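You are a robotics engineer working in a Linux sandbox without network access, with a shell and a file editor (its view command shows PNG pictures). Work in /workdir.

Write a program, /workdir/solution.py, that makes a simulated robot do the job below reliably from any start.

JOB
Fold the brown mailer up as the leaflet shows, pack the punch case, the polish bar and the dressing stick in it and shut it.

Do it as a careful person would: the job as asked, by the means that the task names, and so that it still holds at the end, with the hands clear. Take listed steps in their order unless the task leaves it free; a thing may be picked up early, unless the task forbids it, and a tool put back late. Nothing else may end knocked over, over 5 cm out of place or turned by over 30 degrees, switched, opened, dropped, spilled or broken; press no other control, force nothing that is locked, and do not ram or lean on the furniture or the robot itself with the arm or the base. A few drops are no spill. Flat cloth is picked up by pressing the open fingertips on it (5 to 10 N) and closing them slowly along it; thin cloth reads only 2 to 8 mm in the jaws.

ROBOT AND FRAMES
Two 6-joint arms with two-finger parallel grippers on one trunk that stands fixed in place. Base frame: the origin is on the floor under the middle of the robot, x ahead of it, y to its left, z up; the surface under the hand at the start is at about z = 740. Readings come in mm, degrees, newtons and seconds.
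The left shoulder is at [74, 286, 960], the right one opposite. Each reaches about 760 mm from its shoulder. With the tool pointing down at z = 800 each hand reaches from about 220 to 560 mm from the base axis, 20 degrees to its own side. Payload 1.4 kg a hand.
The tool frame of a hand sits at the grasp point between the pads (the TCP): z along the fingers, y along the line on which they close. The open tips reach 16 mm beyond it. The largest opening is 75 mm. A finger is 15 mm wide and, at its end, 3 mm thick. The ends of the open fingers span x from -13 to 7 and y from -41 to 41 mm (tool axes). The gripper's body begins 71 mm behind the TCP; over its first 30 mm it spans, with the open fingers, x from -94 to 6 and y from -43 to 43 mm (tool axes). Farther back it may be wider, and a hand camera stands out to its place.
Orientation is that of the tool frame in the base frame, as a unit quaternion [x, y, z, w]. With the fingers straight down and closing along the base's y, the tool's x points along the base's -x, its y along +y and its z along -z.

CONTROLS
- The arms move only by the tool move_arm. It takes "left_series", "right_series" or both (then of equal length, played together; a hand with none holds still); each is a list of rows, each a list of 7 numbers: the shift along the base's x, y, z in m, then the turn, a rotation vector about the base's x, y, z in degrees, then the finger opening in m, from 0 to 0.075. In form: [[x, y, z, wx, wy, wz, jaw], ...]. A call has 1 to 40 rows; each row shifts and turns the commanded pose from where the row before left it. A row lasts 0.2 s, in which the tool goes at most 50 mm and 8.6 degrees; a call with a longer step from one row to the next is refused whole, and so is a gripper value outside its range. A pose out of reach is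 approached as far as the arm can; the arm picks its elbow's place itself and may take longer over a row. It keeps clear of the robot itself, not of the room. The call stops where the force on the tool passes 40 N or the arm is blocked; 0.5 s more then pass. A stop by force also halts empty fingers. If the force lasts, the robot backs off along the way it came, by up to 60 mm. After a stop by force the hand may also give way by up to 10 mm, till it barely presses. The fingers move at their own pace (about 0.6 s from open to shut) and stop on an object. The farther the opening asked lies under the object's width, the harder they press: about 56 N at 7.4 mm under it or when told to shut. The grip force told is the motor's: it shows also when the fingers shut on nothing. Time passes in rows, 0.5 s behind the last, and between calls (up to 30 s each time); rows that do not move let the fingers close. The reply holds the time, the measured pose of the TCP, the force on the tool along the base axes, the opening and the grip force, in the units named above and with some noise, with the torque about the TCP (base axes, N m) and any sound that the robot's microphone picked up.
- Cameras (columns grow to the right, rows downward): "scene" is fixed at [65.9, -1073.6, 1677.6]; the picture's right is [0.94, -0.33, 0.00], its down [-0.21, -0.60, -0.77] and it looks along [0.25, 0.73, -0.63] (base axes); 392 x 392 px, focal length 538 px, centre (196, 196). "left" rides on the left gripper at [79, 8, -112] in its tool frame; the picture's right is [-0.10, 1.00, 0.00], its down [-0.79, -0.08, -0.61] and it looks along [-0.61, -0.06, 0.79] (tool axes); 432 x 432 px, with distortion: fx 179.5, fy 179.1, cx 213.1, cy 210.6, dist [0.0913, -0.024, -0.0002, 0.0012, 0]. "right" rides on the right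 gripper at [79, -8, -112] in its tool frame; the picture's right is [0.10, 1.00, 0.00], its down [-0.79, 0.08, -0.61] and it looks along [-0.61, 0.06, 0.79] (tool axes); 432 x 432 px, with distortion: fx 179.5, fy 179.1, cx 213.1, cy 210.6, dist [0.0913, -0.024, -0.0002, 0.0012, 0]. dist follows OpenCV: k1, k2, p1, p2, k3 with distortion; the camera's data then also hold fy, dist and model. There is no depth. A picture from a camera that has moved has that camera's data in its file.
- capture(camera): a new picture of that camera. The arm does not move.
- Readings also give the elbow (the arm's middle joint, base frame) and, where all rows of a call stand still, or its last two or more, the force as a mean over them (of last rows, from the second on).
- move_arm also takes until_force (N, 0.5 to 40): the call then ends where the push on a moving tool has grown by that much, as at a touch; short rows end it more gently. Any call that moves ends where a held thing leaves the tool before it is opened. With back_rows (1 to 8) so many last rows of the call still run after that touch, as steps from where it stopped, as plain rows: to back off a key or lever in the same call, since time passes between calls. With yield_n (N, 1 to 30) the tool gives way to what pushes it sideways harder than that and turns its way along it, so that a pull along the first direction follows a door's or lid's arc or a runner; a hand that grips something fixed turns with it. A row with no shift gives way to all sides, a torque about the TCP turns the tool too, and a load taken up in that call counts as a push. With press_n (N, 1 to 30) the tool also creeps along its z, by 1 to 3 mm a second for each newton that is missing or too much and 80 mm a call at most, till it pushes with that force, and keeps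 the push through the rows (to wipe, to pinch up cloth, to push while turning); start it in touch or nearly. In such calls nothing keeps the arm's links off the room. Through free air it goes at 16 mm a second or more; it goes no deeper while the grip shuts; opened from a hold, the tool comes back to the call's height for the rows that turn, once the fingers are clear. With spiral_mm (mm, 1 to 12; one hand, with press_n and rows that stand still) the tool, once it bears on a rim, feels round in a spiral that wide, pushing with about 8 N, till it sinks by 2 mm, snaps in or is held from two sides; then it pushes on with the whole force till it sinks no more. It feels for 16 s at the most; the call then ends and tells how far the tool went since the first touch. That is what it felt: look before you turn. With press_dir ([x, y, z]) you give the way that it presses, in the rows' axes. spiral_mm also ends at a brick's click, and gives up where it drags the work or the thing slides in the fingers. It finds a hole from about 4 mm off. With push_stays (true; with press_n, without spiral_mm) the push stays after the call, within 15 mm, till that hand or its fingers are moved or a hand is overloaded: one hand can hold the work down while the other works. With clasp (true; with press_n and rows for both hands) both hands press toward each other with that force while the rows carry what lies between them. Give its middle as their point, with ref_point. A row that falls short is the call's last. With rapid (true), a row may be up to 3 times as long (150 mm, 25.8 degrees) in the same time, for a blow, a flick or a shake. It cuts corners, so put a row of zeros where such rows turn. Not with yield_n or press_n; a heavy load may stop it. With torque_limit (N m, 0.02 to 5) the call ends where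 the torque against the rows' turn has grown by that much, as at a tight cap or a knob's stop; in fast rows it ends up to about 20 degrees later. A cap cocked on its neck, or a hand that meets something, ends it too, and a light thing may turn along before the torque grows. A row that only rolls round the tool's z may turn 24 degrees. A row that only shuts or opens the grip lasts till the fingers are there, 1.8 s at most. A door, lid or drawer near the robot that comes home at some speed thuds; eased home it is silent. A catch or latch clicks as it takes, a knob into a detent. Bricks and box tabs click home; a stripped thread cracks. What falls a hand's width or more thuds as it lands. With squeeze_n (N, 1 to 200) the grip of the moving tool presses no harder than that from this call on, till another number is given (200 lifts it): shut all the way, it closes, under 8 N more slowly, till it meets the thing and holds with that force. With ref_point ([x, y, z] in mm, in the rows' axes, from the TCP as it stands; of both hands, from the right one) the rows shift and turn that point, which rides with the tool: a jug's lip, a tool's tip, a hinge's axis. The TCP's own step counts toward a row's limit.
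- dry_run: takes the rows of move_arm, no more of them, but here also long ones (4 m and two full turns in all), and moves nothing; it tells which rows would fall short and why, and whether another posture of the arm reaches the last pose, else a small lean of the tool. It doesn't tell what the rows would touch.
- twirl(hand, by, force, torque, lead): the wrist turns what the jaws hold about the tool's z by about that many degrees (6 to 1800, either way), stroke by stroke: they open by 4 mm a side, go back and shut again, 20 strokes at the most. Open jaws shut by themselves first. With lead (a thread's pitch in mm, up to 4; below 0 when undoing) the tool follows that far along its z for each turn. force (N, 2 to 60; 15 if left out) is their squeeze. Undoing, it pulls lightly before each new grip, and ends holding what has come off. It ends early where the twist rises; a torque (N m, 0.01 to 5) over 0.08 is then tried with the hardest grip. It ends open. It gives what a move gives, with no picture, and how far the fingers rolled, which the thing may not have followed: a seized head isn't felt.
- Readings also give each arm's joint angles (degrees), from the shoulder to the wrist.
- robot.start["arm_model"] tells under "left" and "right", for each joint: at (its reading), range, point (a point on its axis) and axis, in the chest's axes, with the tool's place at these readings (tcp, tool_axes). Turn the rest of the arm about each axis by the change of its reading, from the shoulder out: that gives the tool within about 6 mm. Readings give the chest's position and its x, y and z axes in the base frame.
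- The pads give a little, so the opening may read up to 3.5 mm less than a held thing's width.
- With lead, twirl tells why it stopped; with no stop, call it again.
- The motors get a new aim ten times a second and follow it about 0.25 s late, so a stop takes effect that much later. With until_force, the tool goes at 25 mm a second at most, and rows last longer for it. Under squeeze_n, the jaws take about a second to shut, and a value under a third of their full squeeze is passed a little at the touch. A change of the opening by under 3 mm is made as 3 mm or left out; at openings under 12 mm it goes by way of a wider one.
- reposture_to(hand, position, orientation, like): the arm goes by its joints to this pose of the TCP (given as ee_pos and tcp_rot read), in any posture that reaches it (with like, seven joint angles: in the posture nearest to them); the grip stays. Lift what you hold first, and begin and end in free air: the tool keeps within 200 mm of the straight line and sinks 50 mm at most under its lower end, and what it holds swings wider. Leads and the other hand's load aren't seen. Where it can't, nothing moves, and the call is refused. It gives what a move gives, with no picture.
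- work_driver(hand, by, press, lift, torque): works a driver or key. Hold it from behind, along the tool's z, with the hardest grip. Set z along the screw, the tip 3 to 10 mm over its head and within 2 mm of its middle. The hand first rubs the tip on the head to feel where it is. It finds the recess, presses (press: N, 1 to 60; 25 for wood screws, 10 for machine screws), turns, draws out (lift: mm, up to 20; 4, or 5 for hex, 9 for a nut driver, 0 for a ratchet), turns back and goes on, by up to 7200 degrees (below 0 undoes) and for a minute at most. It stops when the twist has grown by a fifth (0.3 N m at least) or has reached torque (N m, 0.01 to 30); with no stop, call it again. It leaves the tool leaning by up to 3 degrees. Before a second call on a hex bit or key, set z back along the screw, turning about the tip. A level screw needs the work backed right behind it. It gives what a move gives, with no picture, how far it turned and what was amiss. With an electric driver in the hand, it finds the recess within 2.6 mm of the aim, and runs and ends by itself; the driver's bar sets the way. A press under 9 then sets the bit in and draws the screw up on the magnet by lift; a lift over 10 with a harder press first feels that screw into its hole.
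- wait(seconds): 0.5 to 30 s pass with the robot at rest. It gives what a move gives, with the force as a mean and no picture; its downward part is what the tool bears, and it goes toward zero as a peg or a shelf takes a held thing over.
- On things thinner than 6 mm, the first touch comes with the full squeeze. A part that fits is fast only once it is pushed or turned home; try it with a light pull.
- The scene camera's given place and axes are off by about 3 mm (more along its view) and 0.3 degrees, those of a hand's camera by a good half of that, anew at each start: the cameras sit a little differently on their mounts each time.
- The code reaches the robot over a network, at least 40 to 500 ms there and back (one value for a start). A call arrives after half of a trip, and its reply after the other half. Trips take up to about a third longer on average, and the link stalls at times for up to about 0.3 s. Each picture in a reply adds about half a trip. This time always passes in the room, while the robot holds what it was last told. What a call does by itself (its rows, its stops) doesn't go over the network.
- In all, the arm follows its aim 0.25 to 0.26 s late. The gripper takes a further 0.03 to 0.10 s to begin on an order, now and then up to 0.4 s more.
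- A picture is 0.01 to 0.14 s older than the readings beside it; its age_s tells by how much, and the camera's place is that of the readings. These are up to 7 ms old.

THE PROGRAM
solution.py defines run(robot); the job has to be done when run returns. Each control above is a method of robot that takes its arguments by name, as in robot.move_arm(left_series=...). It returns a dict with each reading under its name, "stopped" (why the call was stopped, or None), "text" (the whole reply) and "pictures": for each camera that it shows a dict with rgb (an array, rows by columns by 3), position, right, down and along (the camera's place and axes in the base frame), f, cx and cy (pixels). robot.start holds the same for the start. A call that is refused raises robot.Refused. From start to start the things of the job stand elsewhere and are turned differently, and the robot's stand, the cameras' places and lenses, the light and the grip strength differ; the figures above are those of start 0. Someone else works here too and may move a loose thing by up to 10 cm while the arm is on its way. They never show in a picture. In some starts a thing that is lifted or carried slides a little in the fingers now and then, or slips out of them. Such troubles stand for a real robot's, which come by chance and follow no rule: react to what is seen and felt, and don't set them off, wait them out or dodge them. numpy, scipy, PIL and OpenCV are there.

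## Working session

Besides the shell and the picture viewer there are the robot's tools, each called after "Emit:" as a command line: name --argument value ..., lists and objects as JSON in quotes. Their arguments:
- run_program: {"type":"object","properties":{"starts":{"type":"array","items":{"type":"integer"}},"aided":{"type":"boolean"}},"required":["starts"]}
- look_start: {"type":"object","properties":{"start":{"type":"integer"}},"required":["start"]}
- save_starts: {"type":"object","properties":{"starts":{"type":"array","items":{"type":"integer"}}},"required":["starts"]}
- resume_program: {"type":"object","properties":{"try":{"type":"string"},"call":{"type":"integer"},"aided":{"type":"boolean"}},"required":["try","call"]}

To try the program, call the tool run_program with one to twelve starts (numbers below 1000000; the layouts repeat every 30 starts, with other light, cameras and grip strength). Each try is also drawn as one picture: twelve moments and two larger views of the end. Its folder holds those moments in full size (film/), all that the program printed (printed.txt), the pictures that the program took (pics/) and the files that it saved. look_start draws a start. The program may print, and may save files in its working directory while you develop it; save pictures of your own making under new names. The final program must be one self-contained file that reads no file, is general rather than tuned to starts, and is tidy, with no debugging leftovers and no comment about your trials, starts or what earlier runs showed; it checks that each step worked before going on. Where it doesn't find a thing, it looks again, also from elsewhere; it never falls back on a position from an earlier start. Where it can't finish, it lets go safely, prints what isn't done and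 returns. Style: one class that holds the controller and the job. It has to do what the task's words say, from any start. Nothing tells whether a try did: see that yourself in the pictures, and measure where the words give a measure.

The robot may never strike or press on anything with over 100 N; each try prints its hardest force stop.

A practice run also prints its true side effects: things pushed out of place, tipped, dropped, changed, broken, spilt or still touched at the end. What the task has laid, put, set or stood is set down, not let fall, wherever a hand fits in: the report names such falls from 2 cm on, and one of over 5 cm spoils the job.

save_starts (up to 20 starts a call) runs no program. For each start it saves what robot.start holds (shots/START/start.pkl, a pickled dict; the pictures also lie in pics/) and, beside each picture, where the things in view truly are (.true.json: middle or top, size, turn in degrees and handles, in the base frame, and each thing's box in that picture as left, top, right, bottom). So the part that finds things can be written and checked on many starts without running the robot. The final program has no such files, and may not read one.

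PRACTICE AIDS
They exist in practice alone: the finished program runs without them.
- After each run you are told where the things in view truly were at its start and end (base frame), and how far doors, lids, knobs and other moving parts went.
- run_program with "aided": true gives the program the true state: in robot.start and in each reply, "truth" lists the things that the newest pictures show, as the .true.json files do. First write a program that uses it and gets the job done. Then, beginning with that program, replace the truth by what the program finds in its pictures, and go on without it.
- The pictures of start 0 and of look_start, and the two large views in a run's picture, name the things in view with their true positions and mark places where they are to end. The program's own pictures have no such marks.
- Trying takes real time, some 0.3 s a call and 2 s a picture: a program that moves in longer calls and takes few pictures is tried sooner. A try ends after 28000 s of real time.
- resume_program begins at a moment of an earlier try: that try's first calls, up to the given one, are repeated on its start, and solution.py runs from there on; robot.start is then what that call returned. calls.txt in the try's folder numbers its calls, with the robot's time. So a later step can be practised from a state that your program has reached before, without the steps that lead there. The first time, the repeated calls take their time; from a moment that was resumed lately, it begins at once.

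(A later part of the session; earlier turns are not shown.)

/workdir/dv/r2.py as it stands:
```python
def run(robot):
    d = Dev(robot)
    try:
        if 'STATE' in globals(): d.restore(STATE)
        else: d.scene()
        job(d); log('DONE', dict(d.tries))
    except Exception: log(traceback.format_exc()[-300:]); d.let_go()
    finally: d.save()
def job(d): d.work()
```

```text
truly, parts that move: brown mailer left outer wall turns from 90 (shut) to 0 (open) degrees: -0 at the start, -0.1 to 90.1 on the way, 89.6 at the end; brown mailer back wall turns from 90 (shut) to 0 (open) degrees: -0 at the start, -0.1 to 148.3 on the way, 91 at the end; brown mailer left back ear turns from 90 (shut) to 0 (open) degrees: 0 at the start, -35.1 to 166.8 on the way, 89.5 at the end; brown mailer left wall top turns from 90 (shut) to 0 (open) degrees: 0 at the start, -1.4 to 90.4 on the way, 89.8 at the end; brown mailer front wall turns from 90 (shut) to 0 (open) degrees: -0 at the start, -0 to 147.6 on the way, 89.3 at the end; brown mailer left front ear turns from 90 (shut) to 0 (open) degrees: -0 at the start, -22.3 to 162 on the way, 89.5 at the end; brown mailer right front ear turns from 90 (shut) to 0 (open) degrees: -0 at the start, -22.3 to 167.3 on the way, 89.5 at the end; brown mailer left inner wall turns from 90 (shut) to 0 (open) degrees: 0 at the start, 0 to 99.2 on the way, 89.6 at the end

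start 77: the program ran to its end; ended at 1168 s after 588 calls; force stops 0; side effects: none; picture: runs/125_start77/film.png
truly, at the start (base frame, mm): brown mailer middle [416.0, 8.0, 741.0], turned -83.0 degrees; punch case middle [541.0, 405.0, 748.0], turned -176.0 degrees; brown mailer inside top [420.0, 9.0, 743.0], turned -83.0 degrees; polish bar middle [422.0, -309.0, 748.0], turned 155.0 degrees; dressing stick middle [629.0, -231.0, 748.0], turned -85.0 degrees; brown mailer left front ear middle [308.0, 117.0, 741.0], turned to -0.0 degrees (shut 90.0, open 0.0); brown mailer left outer wall middle [400.0, 142.0, 741.0], turned to -0.0 degrees (shut 90.0, open 0.0); brown mailer left wall top middle [395.0, 182.0, 741.0], turned to 0.0 degrees (shut 90.0, open 0.0); brown mailer left inner wall middle [390.0, 221.0, 741.0], turned to 0.0 degrees (shut 90.0, open 0.0); brown mailer front wall middle [322.0, -3.0, 741.0], turned to -0.0 degrees (shut 90.0, open 0.0); brown mailer right front ear middle [338.0, -124.0, 741.0], turned to -0.0 degrees (shut 90.0, open 0.0); brown mailer left back ear middle [495.0, 141.0, 741.0], turned to 0.0 degrees (shut 90.0, open 0.0); brown mailer right outer wall middle [433.0, -126.0, 741.0], turned to -0.0 degrees (shut 90.0, open 0.0); brown mailer right wall top middle [438.0, -165.0, 741.0], turned to 0.0 degrees (shut 90.0, open 0.0); brown mailer right inner wall middle [443.0, -204.0, 741.0], turned to 0.0 degrees (shut 90.0, open 0.0); brown mailer back wall middle [511.0, 20.0, 741.0], turned to -0.0 degrees (shut 90.0, open 0.0)
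truly, at the end (base frame, mm): brown mailer right wall top middle [384.0, -101.0, 815.0], turned to 89.3 degrees (shut 90.0, open 0.0); brown mailer left wall top middle [383.0, 89.0, 815.0], turned to 85.6 degrees (shut 90.0, open 0.0); brown mailer right outer wall middle [384.0, -105.0, 778.0], turned to 89.6 degrees (shut 90.0, open 0.0); brown mailer right lid wing middle [385.0, -94.0, 785.0], turned to 89.2 degrees (shut 90.0, open 0.0); brown mailer right inner wall middle [384.0, -98.0, 779.0], turned to 90.1 degrees (shut 90.0, open 0.0); brown mailer left outer wall middle [383.0, 92.0, 778.0], turned to 89.6 degrees (shut 90.0, open 0.0); brown mailer left lid wing middle [385.0, 81.0, 785.0], turned to 89.4 degrees (shut 90.0, open 0.0); brown mailer left inner wall middle [383.0, 85.0, 779.0], turned to 93.8 degrees (shut 90.0, open 0.0); brown mailer lid middle [384.0, -6.0, 812.0], turned to 91.3 degrees (shut 90.0, open 0.0); brown mailer front wall middle [324.0, -6.0, 778.0], turned to 89.3 degrees (shut 90.0, open 0.0); brown mailer tuck flap middle [327.0, -6.0, 777.0], turned to 88.4 degrees (shut 90.0, open 0.0); brown mailer back wall middle [442.0, -6.0, 778.0], turned to 91.0 degrees (shut 90.0, open 0.0); scrap tray middle [495.0, -473.0, 755.0], turned -86.0 degrees
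truly, parts that move: brown mailer left front ear turns from 90 (shut) to 0 (open) degrees: -0 at the start, -21 to 164.5 on the way, 89.5 at the end; brown mailer left outer wall turns from 90 (shut) to 0 (open) degrees: -0 at the start, -0.1 to 90.4 on the way, 89.6 at the end; brown mailer left wall top turns from 90 (shut) to 0 (open) degrees: 0 at the start, -1.1 to 87 on the way, 85.6 at the end; brown mailer left inner wall turns from 90 (shut) to 0 (open) degrees: 0 at the start, 0 to 124.1 on the way, 93.8 at the end; brown mailer front wall turns from 90 (shut) to 0 (open) degrees: -0 at the start, -0 to 147 on the way, 89.3 at the end; brown mailer right front ear turns from 90 (shut) to 0 (open) degrees: -0 at the start, -21 to 165.7 on the way, 89.5 at the end; brown mailer left back ear turns from 90 (shut) to 0 (open) degrees: 0 at the start, -36 to 165.1 on the way, 89.5 at the end; brown mailer right outer wall turns from 90 (shut) to 0 (open) degrees: -0 at the start, -0.1 to 90.2 on the way, 89.6 at the end

start 78: the program ran to its end; ended at 1289 s after 683 calls; force stops 0; side effects: none; picture: runs/125_start78/film.png
truly, at the start (base frame, mm): brown mailer middle [293.0, 83.0, 741.0], turned -104.0 degrees; punch case middle [485.0, 291.0, 748.0], turned -154.0 degrees; brown mailer inside top [296.0, 82.0, 743.0], turned -104.0 degrees; polish bar middle [556.0, -172.0, 748.0], turned -152.0 degrees; dressing stick middle [358.0, -248.0, 748.0], turned -141.0 degrees; brown mailer right back ear middle [354.0, -58.0, 741.0], turned to 0.0 degrees (shut 90.0, open 0.0); brown mailer right wall top middle [249.0, -86.0, 741.0], turned to 0.0 degrees (shut 90.0, open 0.0); brown mailer right inner wall middle [240.0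, -124.0, 741.0], turned to 0.0 degrees (shut 90.0, open 0.0); brown mailer right outer wall middle [259.0, -48.0, 741.0], turned to -0.0 degrees (shut 90.0, open 0.0); brown mailer right lid wing middle [448.0, -74.0, 741.0], turned to 0.0 degrees (shut 90.0, open 0.0); brown mailer left outer wall middle [326.0, 214.0, 741.0], turned to -0.0 degrees (shut 90.0, open 0.0); brown mailer right front ear middle [171.0, -11.0, 741.0], turned to -0.0 degrees (shut 90.0, open 0.0); brown mailer back wall middle [385.0, 60.0, 741.0], turned to -0.0 degrees (shut 90.0, open 0.0); brown mailer left front ear middle [231.0, 224.0, 741.0], turned to -0.0 degrees (shut 90.0, open 0.0); brown mailer front wall middle [200.0, 107.0, 741.0], turned to -0.0 degrees (shut 90.0, open 0.0); brown mailer left wall top middle [336.0, 253.0, 741.0], turned to 0.0 degrees (shut 90.0, open 0.0)
truly, at the end (base frame, mm): brown mailer right wall top middle [400.0, -95.0, 815.0], turned to 90.3 degrees (shut 90.0, open 0.0); brown mailer left wall top middle [402.0, 95.0, 815.0], turned to 90.0 degrees (shut 90.0, open 0.0); brown mailer left outer wall middle [402.0, 99.0, 778.0], turned to 89.6 degrees (shut 90.0, open 0.0); brown mailer right outer wall middle [400.0, -98.0, 778.0], turned to 89.6 degrees (shut 90.0, open 0.0); brown mailer right lid wing middle [402.0, -87.0, 785.0], turned to 89.3 degrees (shut 90.0, open 0.0); brown mailer left lid wing middle [403.0, 87.0, 785.0], turned to 90.0 degrees (shut 90.0, open 0.0); brown mailer left inner wall middle [401.0, 92.0, 779.0], turned to 89.4 degrees (shut 90.0, open 0.0); brown mailer right inner wall middle [401.0, -91.0, 779.0], turned to 89.1 degrees (shut 90.0, open 0.0); brown mailer lid middle [401.0, 0.0, 812.0], turned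 to 91.3 degrees (shut 90.0, open 0.0); brown mailer front wall middle [342.0, 1.0, 778.0], turned to 89.3 degrees (shut 90.0, open 0.0); brown mailer tuck flap middle [345.0, 1.0, 777.0], turned to 88.4 degrees (shut 90.0, open 0.0); brown mailer back wall middle [459.0, 0.0, 778.0], turned to 91.0 degrees (shut 90.0, open 0.0); scrap tray middle [400.0, -478.0, 755.0], turned -87.0 degrees; leaflet middle [780.0, 106.0, 873.0], turned -84.0 degrees
truly, parts that move: brown mailer right back ear turns from 90 (shut) to 0 (open) degrees: 0 at the start, -36.4 to 163.1 on the way, 89.5 at the end; brown mailer right wall top turns from 90 (shut) to 0 (open) degrees: 0 at the start, -1.4 to 91.9 on the way, 90.3 at the end; brown mailer right inner wall turns from 90 (shut) to 0 (open) degrees: 0 at the start, 0 to 112.1 on the way, 89.1 at the end; brown mailer right outer wall turns from 90 (shut) to 0 (open) degrees: -0 at the start, -0.1 to 90.4 on the way, 89.6 at the end; brown mailer right lid wing turns from 90 (shut) to 0 (open) degrees: 0 at the start, 0 to 169.5 on the way, 89.3 at the end; brown mailer left outer wall turns from 90 (shut) to 0 (open) degrees: -0 at the start, -0.1 to 90 on the way, 89.6 at the end; brown mailer right front ear turns from 90 (shut) to 0 (open) degrees: -0 at the start, -20.5 to 167.4 on the way, 89.5 at the end; brown mailer back wall turns from 90 (shut) to 0 (open) degrees: -0 at the start, -0.1 to 148.2 on the way, 91 at the end

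start 80: the program ran to its end; ended at 1483 s after 681 calls; force stops 0; side effects: none; picture: runs/125_start80/film.png
truly, at the start (base frame, mm): brown mailer middle [243.0, -102.0, 741.0], turned -86.0 degrees; punch case middle [418.0, 185.0, 748.0], turned -93.0 degrees; brown mailer inside top [247.0, -102.0, 743.0], turned -86.0 degrees; polish bar middle [504.0, -273.0, 748.0], turned -170.0 degrees; dressing stick middle [560.0, -359.0, 748.0], turned -176.0 degrees; brown mailer left outer wall middle [235.0, 32.0, 741.0], turned to -0.0 degrees (shut 90.0, open 0.0); brown mailer left back ear middle [330.0, 25.0, 741.0], turned to 0.0 degrees (shut 90.0, open 0.0); brown mailer left wall top middle [232.0, 72.0, 741.0], turned to 0.0 degrees (shut 90.0, open 0.0); brown mailer right back ear middle [345.0, -218.0, 741.0], turned to 0.0 degrees (shut 90.0, open 0.0); brown mailer left inner wall middle [230.0, 111.0, 741.0], turned to 0.0 degrees (shut 90.0, open 0.0); brown mailer right inner wall middle [256.0, -316.0, 741.0], turned to 0.0 degrees (shut 90.0, open 0.0); brown mailer right wall top middle [254.0, -277.0, 741.0], turned to 0.0 degrees (shut 90.0, open 0.0); brown mailer right outer wall middle [252.0, -237.0, 741.0], turned to -0.0 degrees (shut 90.0, open 0.0); brown mailer right lid wing middle [439.0, -205.0, 741.0], turned to 0.0 degrees (shut 90.0, open 0.0); brown mailer back wall middle [339.0, -96.0, 741.0], turned to -0.0 degrees (shut 90.0, open 0.0); brown mailer left front ear middle [142.0, 13.0, 741.0], turned to -0.0 degrees (shut 90.0, open 0.0)
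truly, at the end (base frame, mm): brown mailer right wall top middle [386.0, -100.0, 815.0], turned to 89.0 degrees (shut 90.0, open 0.0); brown mailer left wall top middle [384.0, 90.0, 815.0], turned to 89.8 degrees (shut 90.0, open 0.0); brown mailer right outer wall middle [386.0, -104.0, 778.0], turned to 89.6 degrees (shut 90.0, open 0.0); brown mailer right lid wing middle [388.0, -92.0, 785.0], turned to 89.5 degrees (shut 90.0, open 0.0); brown mailer right inner wall middle [386.0, -97.0, 779.0], turned to 90.4 degrees (shut 90.0, open 0.0); brown mailer left outer wall middle [384.0, 93.0, 778.0], turned to 89.6 degrees (shut 90.0, open 0.0); brown mailer left lid wing middle [385.0, 82.0, 785.0], turned to 90.6 degrees (shut 90.0, open 0.0); brown mailer left inner wall middle [384.0, 86.0, 779.0], turned to 89.6 degrees (shut 90.0, open 0.0); brown mailer lid middle [385.0, -5.0, 812.0], turned to 91.3 degrees (shut 90.0, open 0.0); brown mailer front wall middle [326.0, -6.0, 778.0], turned to 89.3 degrees (shut 90.0, open 0.0); brown mailer tuck flap middle [329.0, -6.0, 777.0], turned to 88.4 degrees (shut 90.0, open 0.0); brown mailer back wall middle [443.0, -4.0, 778.0], turned to 91.0 degrees (shut 90.0, open 0.0); leaflet middle [747.0, -54.0, 873.0], turned -90.0 degrees
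truly, parts that move: brown mailer left outer wall turns from 90 (shut) to 0 (open) degrees: -0 at the start, -0.1 to 90 on the way, 89.6 at the end; brown mailer left back ear turns from 90 (shut) to 0 (open) degrees: 0 at the start, -36.4 to 163.4 on the way, 89.5 at the end; brown mailer left wall top turns from 90 (shut) to 0 (open) degrees: 0 at the start, -1.3 to 90.6 on the way, 89.8 at the end; brown mailer right back ear turns from 90 (shut) to 0 (open) degrees: 0 at the start, -26.5 to 167 on the way, 89.5 at the end; brown mailer left inner wall turns from 90 (shut) to 0 (open) degrees: 0 at the start, -0.1 to 102.6 on the way, 89.6 at the end; brown mailer right inner wall turns from 90 (shut) to 0 (open) degrees: 0 at the start, 0 to 111.6 on the way, 90.4 at the end; brown mailer right wall top turns from 90 (shut) to 0 (open) degrees: 0 at the start, -1.4 to 90.5 on the way, 89 at the end; brown mailer right outer wall turns from 90 (shut) to 0 (open) degrees: -0 at the start, -0.1 to 90.3 on the way, 89.6 at the end

start 81: the program ran to its end; ended at 305 s after 198 calls; force stops 0; side effects: none; picture: runs/125_start81/film.png
truly, at the start (base frame, mm): brown mailer middle [263.0, -93.0, 741.0], turned -73.0 degrees; punch case middle [405.0, 252.0, 748.0], turned -47.0 degrees; brown mailer inside top [267.0, -92.0, 743.0], turned -73.0 degrees; polish bar middle [245.0, -363.0, 748.0], turned 89.0 degrees; dressing stick middle [537.0, -259.0, 748.0], turned -29.0 degrees; brown mailer left back ear middle [317.0, 51.0, 741.0], turned to 0.0 degrees (shut 90.0, open 0.0); brown mailer left outer wall middle [223.0, 36.0, 741.0], turned to -0.0 degrees (shut 90.0, open 0.0); brown mailer left wall top middle [211.0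, 74.0, 741.0], turned to 0.0 degrees (shut 90.0, open 0.0); brown mailer back wall middle [355.0, -64.0, 741.0], turned to -0.0 degrees (shut 90.0, open 0.0); brown mailer left inner wall middle [199.0, 112.0, 741.0], turned to 0.0 degrees (shut 90.0, open 0.0); brown mailer right inner wall middle [327.0, -297.0, 741.0], turned to 0.0 degrees (shut 90.0, open 0.0); brown mailer left front ear middle [137.0, -5.0, 741.0], turned to -0.0 degrees (shut 90.0, open 0.0); brown mailer left lid wing middle [410.0, 73.0, 741.0], turned to 0.0 degrees (shut 90.0, open 0.0); brown mailer right wall top middle [315.0, -260.0, 741.0], turned to 0.0 degrees (shut 90.0, open 0.0); brown mailer front wall middle [172.0, -121.0, 741.0], turned to -0.0 degrees (shut 90.0, open 0.0); brown mailer right outer wall middle [304.0, -222.0, 741.0], turned to -0.0 degrees (shut 90.0, open 0.0)
truly, at the end (base frame, mm): brown mailer middle [269.0, -100.0, 742.0], turned -72.0 degrees; punch case middle [525.0, 312.0, 748.0], turned -45.0 degrees; brown mailer inside top [272.0, -99.0, 743.0], turned -72.0 degrees; polish bar middle [265.0, -427.0, 748.0], turned 87.0 degrees; dressing stick middle [541.0, -299.0, 748.0], turned -29.0 degrees; brown mailer right back ear middle [395.0, -187.0, 742.0], turned to 0.0 degrees (shut 90.0, open 0.0); brown mailer right outer wall middle [310.0, -229.0, 742.0], turned to 0.0 degrees (shut 90.0, open 0.0); brown mailer right wall top middle [322.0, -266.0, 742.0], turned to -0.1 degrees (shut 90.0, open 0.0); brown mailer right inner wall middle [334.0, -304.0, 742.0], turned to 0.1 degrees (shut 90.0, open 0.0); brown mailer right lid wing middle [484.0, -151.0, 742.0], turned to 0.0 degrees (shut 90.0, open 0.0); brown mailer back wall middle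 [360.0, -71.0, 741.0], turned to 0.0 degrees (shut 90.0, open 0.0); brown mailer left lid wing middle [414.0, 67.0, 742.0], turned to 0.0 degrees (shut 90.0, open 0.0); brown mailer right front ear middle [216.0, -244.0, 742.0], turned to 0.0 degrees (shut 90.0, open 0.0); brown mailer left back ear middle [321.0, 44.0, 742.0], turned to 0.0 degrees (shut 90.0, open 0.0); brown mailer lid middle [449.0, -42.0, 742.0], turned to 0.0 degrees (shut 90.0, open 0.0); brown mailer left inner wall middle [203.0, 104.0, 742.0], turned to 0.0 degrees (shut 90.0, open 0.0)
truly, parts that move: brown mailer left back ear turns from 90 (shut) to 0 (open) degrees: 0 at the start, 0 to 0 on the way, 0 at the end; brown mailer left outer wall turns from 90 (shut) to 0 (open) degrees: -0 at the start, -0 to -0 on the way, 0 at the end; brown mailer left wall top turns from 90 (shut) to 0 (open) degrees: 0 at the start, -0.1 to 0 on the way, -0.1 at the end; brown mailer back wall turns from 90 (shut) to 0 (open) degrees: -0 at the start, -0 to -0 on the way, 0 at the end; brown mailer left inner wall turns from 90 (shut) to 0 (open) degrees: 0 at the start, 0 to 0.1 on the way, 0 at the end; brown mailer right inner wall turns from 90 (shut) to 0 (open) degrees: 0 at the start, 0 to 0.2 on the way, 0.1 at the end; brown mailer left front ear turns from 90 (shut) to 0 (open) degrees: -0 at the start, -0 to -0 on the way, -0 at the end; brown mailer left lid wing turns from 90 (shut) to 0 (open) degrees: 0 at the start, 0 to 0 on the way, 0 at the end

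start 82: the program ran to its end; ended at 1177 s after 618 calls; force stops 0; side effects: none; picture: runs/125_start82/film.png
truly, at the start (base frame, mm): brown mailer middle [303.0, -13.0, 741.0], turned -121.0 degrees; punch case middle [572.0, 206.0, 748.0], turned -35.0 degrees; brown mailer inside top [306.0, -15.0, 743.0], turned -121.0 degrees; polish bar middle [372.0, -398.0, 748.0], turned -50.0 degrees; dressing stick middle [599.0, -302.0, 748.0], turned -78.0 degrees; brown mailer front wall middle [221.0, 36.0, 741.0], turned to 0.0 degrees (shut 90.0, open 0.0); brown mailer left front ear middle [284.0, 139.0, 741.0], turned to -0.0 degrees (shut 90.0, open 0.0); brown mailer right back ear middle [322.0, -166.0, 741.0], turned to 0.0 degrees (shut 90.0, open 0.0); brown mailer right lid wing middle [407.0, -208.0, 741.0], turned to 0.0 degrees (shut 90.0, open 0.0); brown mailer left outer wall middle [372.0, 103.0, 741.0], turned to -0.0 degrees (shut 90.0, open 0.0); brown mailer right inner wall middle [194.0, -197.0, 741.0], turned to 0.0 degrees (shut 90.0, open 0.0); brown mailer right wall top middle [214.0, -163.0, 741.0], turned to 0.0 degrees (shut 90.0, open 0.0); brown mailer right outer wall middle [234.0, -129.0, 741.0], turned to -0.0 degrees (shut 90.0, open 0.0); brown mailer left wall top middle [392.0, 137.0, 741.0], turned to 0.0 degrees (shut 90.0, open 0.0); brown mailer back wall middle [385.0, -62.0, 741.0], turned to -0.0 degrees (shut 90.0, open 0.0); brown mailer right front ear middle [160.0, -69.0, 741.0], turned to -0.0 degrees (shut 90.0, open 0.0)
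truly, at the end (base frame, mm): brown mailer right wall top middle [396.0, -99.0, 815.0], turned to 89.3 degrees (shut 90.0, open 0.0); brown mailer left wall top middle [386.0, 91.0, 815.0], turned to 90.0 degrees (shut 90.0, open 0.0); brown mailer right outer wall middle [396.0, -102.0, 778.0], turned to 89.6 degrees (shut 90.0, open 0.0); brown mailer right lid wing middle [397.0, -90.0, 785.0], turned to 90.2 degrees (shut 90.0, open 0.0); brown mailer right inner wall middle [395.0, -95.0, 779.0], turned to 90.1 degrees (shut 90.0, open 0.0); brown mailer left outer wall middle [386.0, 95.0, 778.0], turned to 89.6 degrees (shut 90.0, open 0.0); brown mailer left lid wing middle [388.0, 84.0, 785.0], turned to 89.2 degrees (shut 90.0, open 0.0); brown mailer left inner wall middle [386.0, 88.0, 779.0], turned to 89.4 degrees (shut 90.0, open 0.0); brown mailer lid middle [391.0, -4.0, 812.0], turned to 91.3 degrees (shut 90.0, open 0.0); brown mailer front wall middle [332.0, -7.0, 778.0], turned to 89.3 degrees (shut 90.0, open 0.0); brown mailer tuck flap middle [335.0, -6.0, 777.0], turned to 88.4 degrees (shut 90.0, open 0.0); brown mailer back wall middle [449.0, -1.0, 778.0], turned to 91.0 degrees (shut 90.0, open 0.0); scrap tray middle [395.0, -570.0, 755.0], turned -88.0 degrees
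truly, parts that move: brown mailer front wall turns from 90 (shut) to 0 (open) degrees: 0 at the start, 0 to 147.3 on the way, 89.3 at the end; brown mailer left front ear turns from 90 (shut) to 0 (open) degrees: -0 at the start, -21.6 to 164.8 on the way, 89.5 at the end; brown mailer right back ear turns from 90 (shut) to 0 (open) degrees: 0 at the start, -36.4 to 166.2 on the way, 89.5 at the end; brown mailer right lid wing turns from 90 (shut) to 0 (open) degrees: 0 at the start, 0 to 169.1 on the way, 90.2 at the end; brown mailer left outer wall turns from 90 (shut) to 0 (open) degrees: -0 at the start, -0.1 to 89.8 on the way, 89.6 at the end; brown mailer right inner wall turns from 90 (shut) to 0 (open) degrees: 0 at the start, 0 to 110 on the way, 90.1 at the end; brown mailer right wall top turns from 90 (shut) to 0 (open) degrees: 0 at the start, -1.4 to 91.1 on the way, 89.3 at the end; brown mailer right outer wall turns from 90 (shut) to 0 (open) degrees: -0 at the start, -0.1 to 90.4 on the way, 89.6 at the end

start 83: the program ran to its end; ended at 1338 s after 626 calls; force stops 0; side effects: none; picture: runs/125_start83/film.png
truly, at the start (base frame, mm): brown mailer middle [328.0, 20.0, 741.0], turned -76.0 degrees; punch case middle [575.0, 348.0, 748.0], turned -52.0 degrees; brown mailer inside top [332.0, 21.0, 743.0], turned -76.0 degrees; polish bar middle [562.0, -131.0, 748.0], turned 6.0 degrees; dressing stick middle [358.0, -294.0, 748.0], turned -150.0 degrees; brown mailer left outer wall middle [296.0, 152.0, 741.0], turned to -0.0 degrees (shut 90.0, open 0.0); brown mailer left wall top middle [287.0, 190.0, 741.0], turned to 0.0 degrees (shut 90.0, open 0.0); brown mailer left back ear middle [391.0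, 160.0, 741.0], turned to 0.0 degrees (shut 90.0, open 0.0); brown mailer left front ear middle [208.0, 116.0, 741.0], turned to -0.0 degrees (shut 90.0, open 0.0); brown mailer right front ear middle [265.0, -120.0, 741.0], turned to -0.0 degrees (shut 90.0, open 0.0); brown mailer right outer wall middle [360.0, -111.0, 741.0], turned to -0.0 degrees (shut 90.0, open 0.0); brown mailer right wall top middle [369.0, -150.0, 741.0], turned to 0.0 degrees (shut 90.0, open 0.0); brown mailer back wall middle [421.0, 43.0, 741.0], turned to -0.0 degrees (shut 90.0, open 0.0); brown mailer left inner wall middle [278.0, 228.0, 741.0], turned to 0.0 degrees (shut 90.0, open 0.0); brown mailer front wall middle [235.0, -2.0, 741.0], turned to -0.0 degrees (shut 90.0, open 0.0); brown mailer right inner wall middle [378.0, -188.0, 741.0], turned to 0.0 degrees (shut 90.0, open 0.0)
truly, at the end (base frame, mm): brown mailer right wall top middle [394.0, -96.0, 815.0], turned to 89.4 degrees (shut 90.0, open 0.0); brown mailer left wall top middle [385.0, 94.0, 815.0], turned to 89.3 degrees (shut 90.0, open 0.0); brown mailer right outer wall middle [394.0, -99.0, 778.0], turned to 89.6 degrees (shut 90.0, open 0.0); brown mailer right lid wing middle [395.0, -88.0, 785.0], turned to 89.2 degrees (shut 90.0, open 0.0); brown mailer right inner wall middle [394.0, -92.0, 779.0], turned to 90.0 degrees (shut 90.0, open 0.0); brown mailer left outer wall middle [385.0, 97.0, 778.0], turned to 89.6 degrees (shut 90.0, open 0.0); brown mailer left lid wing middle [387.0, 85.0, 785.0], turned to 91.0 degrees (shut 90.0, open 0.0); brown mailer left inner wall middle [385.0, 90.0, 779.0], turned to 90.1 degrees (shut 90.0, open 0.0); brown mailer lid middle [390.0, -1.0, 812.0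], turned to 91.3 degrees (shut 90.0, open 0.0); brown mailer front wall middle [330.0, -4.0, 778.0], turned to 89.3 degrees (shut 90.0, open 0.0); brown mailer tuck flap middle [333.0, -4.0, 777.0], turned to 88.4 degrees (shut 90.0, open 0.0); brown mailer back wall middle [448.0, 2.0, 778.0], turned to 91.0 degrees (shut 90.0, open 0.0); scrap tray middle [445.0, -470.0, 755.0], turned -88.0 degrees
truly, parts that move: brown mailer left outer wall turns from 90 (shut) to 0 (open) degrees: -0 at the start, -0.1 to 90.2 on the way, 89.6 at the end; brown mailer left wall top turns from 90 (shut) to 0 (open) degrees: 0 at the start, -1.3 to 90.4 on the way, 89.3 at the end; brown mailer left back ear turns from 90 (shut) to 0 (open) degrees: 0 at the start, -35.8 to 165.6 on the way, 89.5 at the end; brown mailer left front ear turns from 90 (shut) to 0 (open) degrees: -0 at the start, -20.7 to 162.5 on the way, 89.5 at the end; brown mailer right front ear turns from 90 (shut) to 0 (open) degrees: -0 at the start, -20.7 to 166.8 on the way, 89.5 at the end; brown mailer right outer wall turns from 90 (shut) to 0 (open) degrees: -0 at the start, -0.1 to 90.4 on the way, 89.6 at the end; brown mailer right wall top turns from 90 (shut) to 0 (open) degrees: 0 at the start, -1.6 to 91 on the way, 89.4 at the end; brown mailer back wall turns from 90 (shut) to 0 (open) degrees: -0 at the start, -0.1 to 148.9 on the way, 91 at the end

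start 84: the program ran to its end; ended at 1158 s after 633 calls; force stops 0; side effects: none; picture: runs/125_start84/film.png
truly, at the start (base frame, mm): brown mailer middle [322.0, 2.0, 741.0], turned -86.0 degrees; punch case middle [534.0, 263.0, 748.0], turned 150.0 degrees; brown mailer inside top [326.0, 3.0, 743.0], turned -86.0 degrees; polish bar middle [317.0, -302.0, 748.0], turned 153.0 degrees; dressing stick middle [496.0, -345.0, 748.0], turned -1.0 degrees; brown mailer right wall top middle [333.0, -172.0, 741.0], turned to 0.0 degrees (shut 90.0, open 0.0); brown mailer right outer wall middle [330.0, -132.0, 741.0], turned to -0.0 degrees (shut 90.0, open 0.0); brown mailer right inner wall middle [335.0, -211.0, 741.0], turned to 0.0 degrees (shut 90.0, open 0.0); brown mailer right front ear middle [236.0, -125.0, 741.0], turned to -0.0 degrees (shut 90.0, open 0.0); brown mailer front wall middle [227.0, -3.0, 741.0], turned to -0.0 degrees (shut 90.0, open 0.0); brown mailer left front ear middle [221.0, 118.0, 741.0], turned to -0.0 degrees (shut 90.0, open 0.0); brown mailer left outer wall middle [314.0, 137.0, 741.0], turned to -0.0 degrees (shut 90.0, open 0.0); brown mailer right back ear middle [423.0, -113.0, 741.0], turned to 0.0 degrees (shut 90.0, open 0.0); brown mailer left wall top middle [311.0, 177.0, 741.0], turned to 0.0 degrees (shut 90.0, open 0.0); brown mailer back wall middle [418.0, 8.0, 741.0], turned to -0.0 degrees (shut 90.0, open 0.0); brown mailer left back ear middle [409.0, 129.0, 741.0], turned to 0.0 degrees (shut 90.0, open 0.0)
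truly, at the end (base frame, mm): brown mailer right wall top middle [398.0, -100.0, 815.0], turned to 89.3 degrees (shut 90.0, open 0.0); brown mailer left wall top middle [399.0, 90.0, 814.0], turned to 90.4 degrees (shut 90.0, open 0.0); brown mailer right outer wall middle [398.0, -103.0, 778.0], turned to 89.6 degrees (shut 90.0, open 0.0); brown mailer right lid wing middle [400.0, -92.0, 785.0], turned to 89.2 degrees (shut 90.0, open 0.0); brown mailer left outer wall middle [399.0, 94.0, 778.0], turned to 89.6 degrees (shut 90.0, open 0.0); brown mailer left lid wing middle [401.0, 82.0, 785.0], turned to 89.2 degrees (shut 90.0, open 0.0); brown mailer right inner wall middle [398.0, -96.0, 779.0], turned to 90.1 degrees (shut 90.0, open 0.0); brown mailer left inner wall middle [399.0, 87.0, 779.0], turned to 89.1 degrees (shut 90.0, open 0.0); brown mailer lid middle [399.0, -5.0, 812.0], turned to 91.3 degrees (shut 90.0, open 0.0); brown mailer front wall middle [339.0, -5.0, 778.0], turned to 89.3 degrees (shut 90.0, open 0.0); brown mailer tuck flap middle [342.0, -5.0, 777.0], turned to 88.4 degrees (shut 90.0, open 0.0); brown mailer back wall middle [457.0, -5.0, 778.0], turned to 91.0 degrees (shut 90.0, open 0.0); scrap tray middle [345.0, -520.0, 755.0], turned -88.0 degrees; leaflet middle [747.0, 55.0, 873.0], turned -90.0 degrees
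truly, parts that move: brown mailer right wall top turns from 90 (shut) to 0 (open) degrees: 0 at the start, -1.3 to 90.9 on the way, 89.3 at the end; brown mailer right outer wall turns from 90 (shut) to 0 (open) degrees: -0 at the start, -0.1 to 90.3 on the way, 89.6 at the end; brown mailer right inner wall turns from 90 (shut) to 0 (open) degrees: 0 at the start, -0.1 to 109.9 on the way, 90.1 at the end; brown mailer right front ear turns from 90 (shut) to 0 (open) degrees: -0 at the start, -20.3 to 167.8 on the way, 89.5 at the end; brown mailer front wall turns from 90 (shut) to 0 (open) degrees: -0 at the start, -0 to 146.7 on the way, 89.3 at the end; brown mailer left front ear turns from 90 (shut) to 0 (open) degrees: -0 at the start, -20.3 to 165 on the way, 89.5 at the end; brown mailer left outer wall turns from 90 (shut) to 0 (open) degrees: -0 at the start, -0.1 to 89.7 on the way, 89.6 at the end; brown mailer right back ear turns from 90 (shut) to 0 (open) degrees: 0 at the start, -28 to 164.5 on the way, 89.5 at the end
```

```bash
cd /workdir; ./sm.sh 125 x | sed -E 's/\{[^}]*\}//g; s/@[0-9]+//g'
```

```text
125_start67 s:pu s:po s:dr s:dr s:dr >CF CF RF >RB RB RB >EL EL ER SB CL CR SQ WR WL SEAT p:pu p:po p:dr GL GR T LID None  
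125_start71 s:po s:dr >CF CF RF >RB RB >EL EL ER SB CL CR SQ WR WL SEAT p:pu p:po p:dr GL GR T LID None  
125_start73 s:pu s:po s:dr s:dr >CF >CF CF RF >RB RB >EL EL ER CL CR SQ WR WL SEAT p:pu p:po p:dr GL GR T LID None  
125_start77 s:po s:dr >CF CF RF >RB RB >EL EL ER CL CR SQ WR WL SEAT p:pu p:po p:dr GL GR T LID None  
125_start78 s:pu s:pu s:po s:po s:dr >CF CF RF >RB RB >EL EL ER CL CR SQ WR WL SEAT p:pu p:po p:dr p:dr GL GR T LID None  
125_start80 s:pu s:dr s:po >CF >CF >CF CF RF >RB RB RB >EL EL ER CL CR SQ WR WL SEAT p:pu p:po p:dr GL >GR GR T LID None  
125_start81 s:pu s:dr s:po >CF >CF >CF >CF >CF >CF  
125_start82 s:pu s:dr >CF >CF >CF >CF CF RF >RB RB >EL EL ER CL CR SQ WR WL SEAT p:pu p:po p:dr GL GR T LID None  
125_start83 s:pu s:po s:dr >CF CF RF >RB RB >EL EL ER CL CR SQ WR WL SEAT p:pu p:pu p:po p:dr GL GR T LID None  
125_start84 s:pu s:po >CF >CF CF RF >RB RB RB >EL EL ER CL CR SQ WR WL SEAT p:pu p:po p:po p:dr GL GR T LID None  
```

```bash
cd /workdir && ls && wc -l src/*.py && cat mv.sh sm.sh res.sh mk.sh && ./sm.sh 125 x | sed -E 's/\{[^}]*\}//g' | grep -A12 "start81" | head -40
```

```text
bak
dev
dv
kin0.py
lc.sh
lc2.sh
lg.sh
mk.sh
mont.py
mv.sh
pics
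res.sh
runs
shots
sm.sh
solution.py
src
start0
v
  321 src/a_head.py
  335 src/b_pics.py
  135 src/c_arm.py
  107 src/d_eye.py
  489 src/e_fold.py
  161 src/f_pack.py
  137 src/g_job.py
 1685 total
#!/bin/bash
# mv.sh RUN a b: moves and truth changes between two calls
cd /workdir; (cat runs/$1/moves.txt; grep -E '^ +(>|!!)' runs/$1/log.txt | sed -E 's/^ +(>|!!) ([0-9]+)/\2   =>/' | cut -c1-120) | awk -v a=$2 -v b=$3 '$1>=a && $1<=b' | sort -s -n -k1,1
#!/bin/bash
# sm.sh PREFIX: one line of steps for each try, with the tracker's misses
cd /workdir; python3 - $1 <<'PY'
import sys,re,glob,itertools
S={'take the blank to where I ':'>','move the ':'s:',' aside':'','see whether there is room to ':'?','crease the front wall':'CF','raise the front wall':'RF','raise the back wall':'RB','fold the left ears in':'EL','fold the right ears in':'ER','stand the front wall up':'SF','square the front wall':'SQ','press the front wall over':'PF','stand the back wall up':'SB','crease the left wall':'CL','crease the right wall':'CR','seat the first wall':'SEAT','roll the right wall in':'WR','roll the left wall in':'WL','pack the ':'p:','bend the left wing':'GL','bend the right wing':'GR','bend the tuck flap':'T','shut the lid':'LID','punch case':'pu','polish bar':'po','dressing stick':'dr'}
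for d in sorted(glob.glob(f'runs/{sys.argv[1]}*')):
    out=[]; last=''
    for l in open(d+'/log.txt'):
        if m:=re.match(r'== (\d+) t=(\d+) (.*)',l):
            w=m[3]
            for a,b in S.items(): w=w.replace(a,b)
            out.append(f'{w}@{m[1]}')
        elif m:=re.match(r' +look .*off truth \[(.*)\] at \[.*\] (.*)',l):
            e=[float(x) for x in m[1].split()]
            if len(sys.argv)<3 and m[2].strip() and '(' in m[2] or 'again' in m[2]: out[-1]+='{'+m[2].strip()+'}'
        elif not re.match(r' +(>|!!|pack)|cal|DONE',l): last=l.strip()[:100] or last
    print(d[5:],' '.join(out),last,open(d+'/printed.txt').read().strip()[:400].replace('\n',' | '))
PY
#!/bin/bash
# res.sh RUN CALL [extra files]: build for resume_program
cd /workdir; python3 -c "
import pickle,zlib,base64
R=pickle.load(open('runs/$1/rec.pkl','rb')); print('STATE =',repr(base64.b64encode(zlib.compress(R['states'][$2])).decode()))" > v/state.py
./mk.sh src/*.py dv/dev.py dv/r2.py v/state.py "${@:3}"
#!/bin/bash
cd /workdir; cat "$@" > solution.py; python3 -c "import ast;ast.parse(open('solution.py').read())"
125_start81 s:pu@47 s:dr@70 s:po@97 >CF@118 >CF@134 >CF@150 >CF@166 >CF@182 >CF@198  
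125_start82 s:pu@47 s:dr@69 >CF@87 >CF@103 >CF@119 >CF@135 CF@151 RF@169 >RB@193 RB@209 >EL@234 EL@250 ER@275 CL@300 CR@318 SQ@336 WR@354 WL@395 SEAT@431 p:pu@452 p:po@479 p:dr@506 GL@531 GR@552 T@573 LID@596 None@618  
125_start83 s:pu@47 s:po@65 s:dr@85 >CF@109 CF@125 RF@143 >RB@170 RB@186 >EL@211 EL@227 ER@257 CL@284 CR@302 SQ@320 WR@338 WL@377 SEAT@414 p:pu@436 p:pu@458 p:po@484 p:dr@512 GL@538 GR@559 T@580 LID@604 None@626  
125_start84 s:pu@47 s:po@74 >CF@96 >CF@112 CF@128 RF@146 >RB@171 RB@187 RB@204 >EL@229 EL@245 ER@271 CL@296 CR@315 SQ@335 WR@353 WL@392 SEAT@428 p:pu@450 p:po@476 p:po@495 p:dr@521 GL@547 GR@569 T@589 LID@611 None@633  
```

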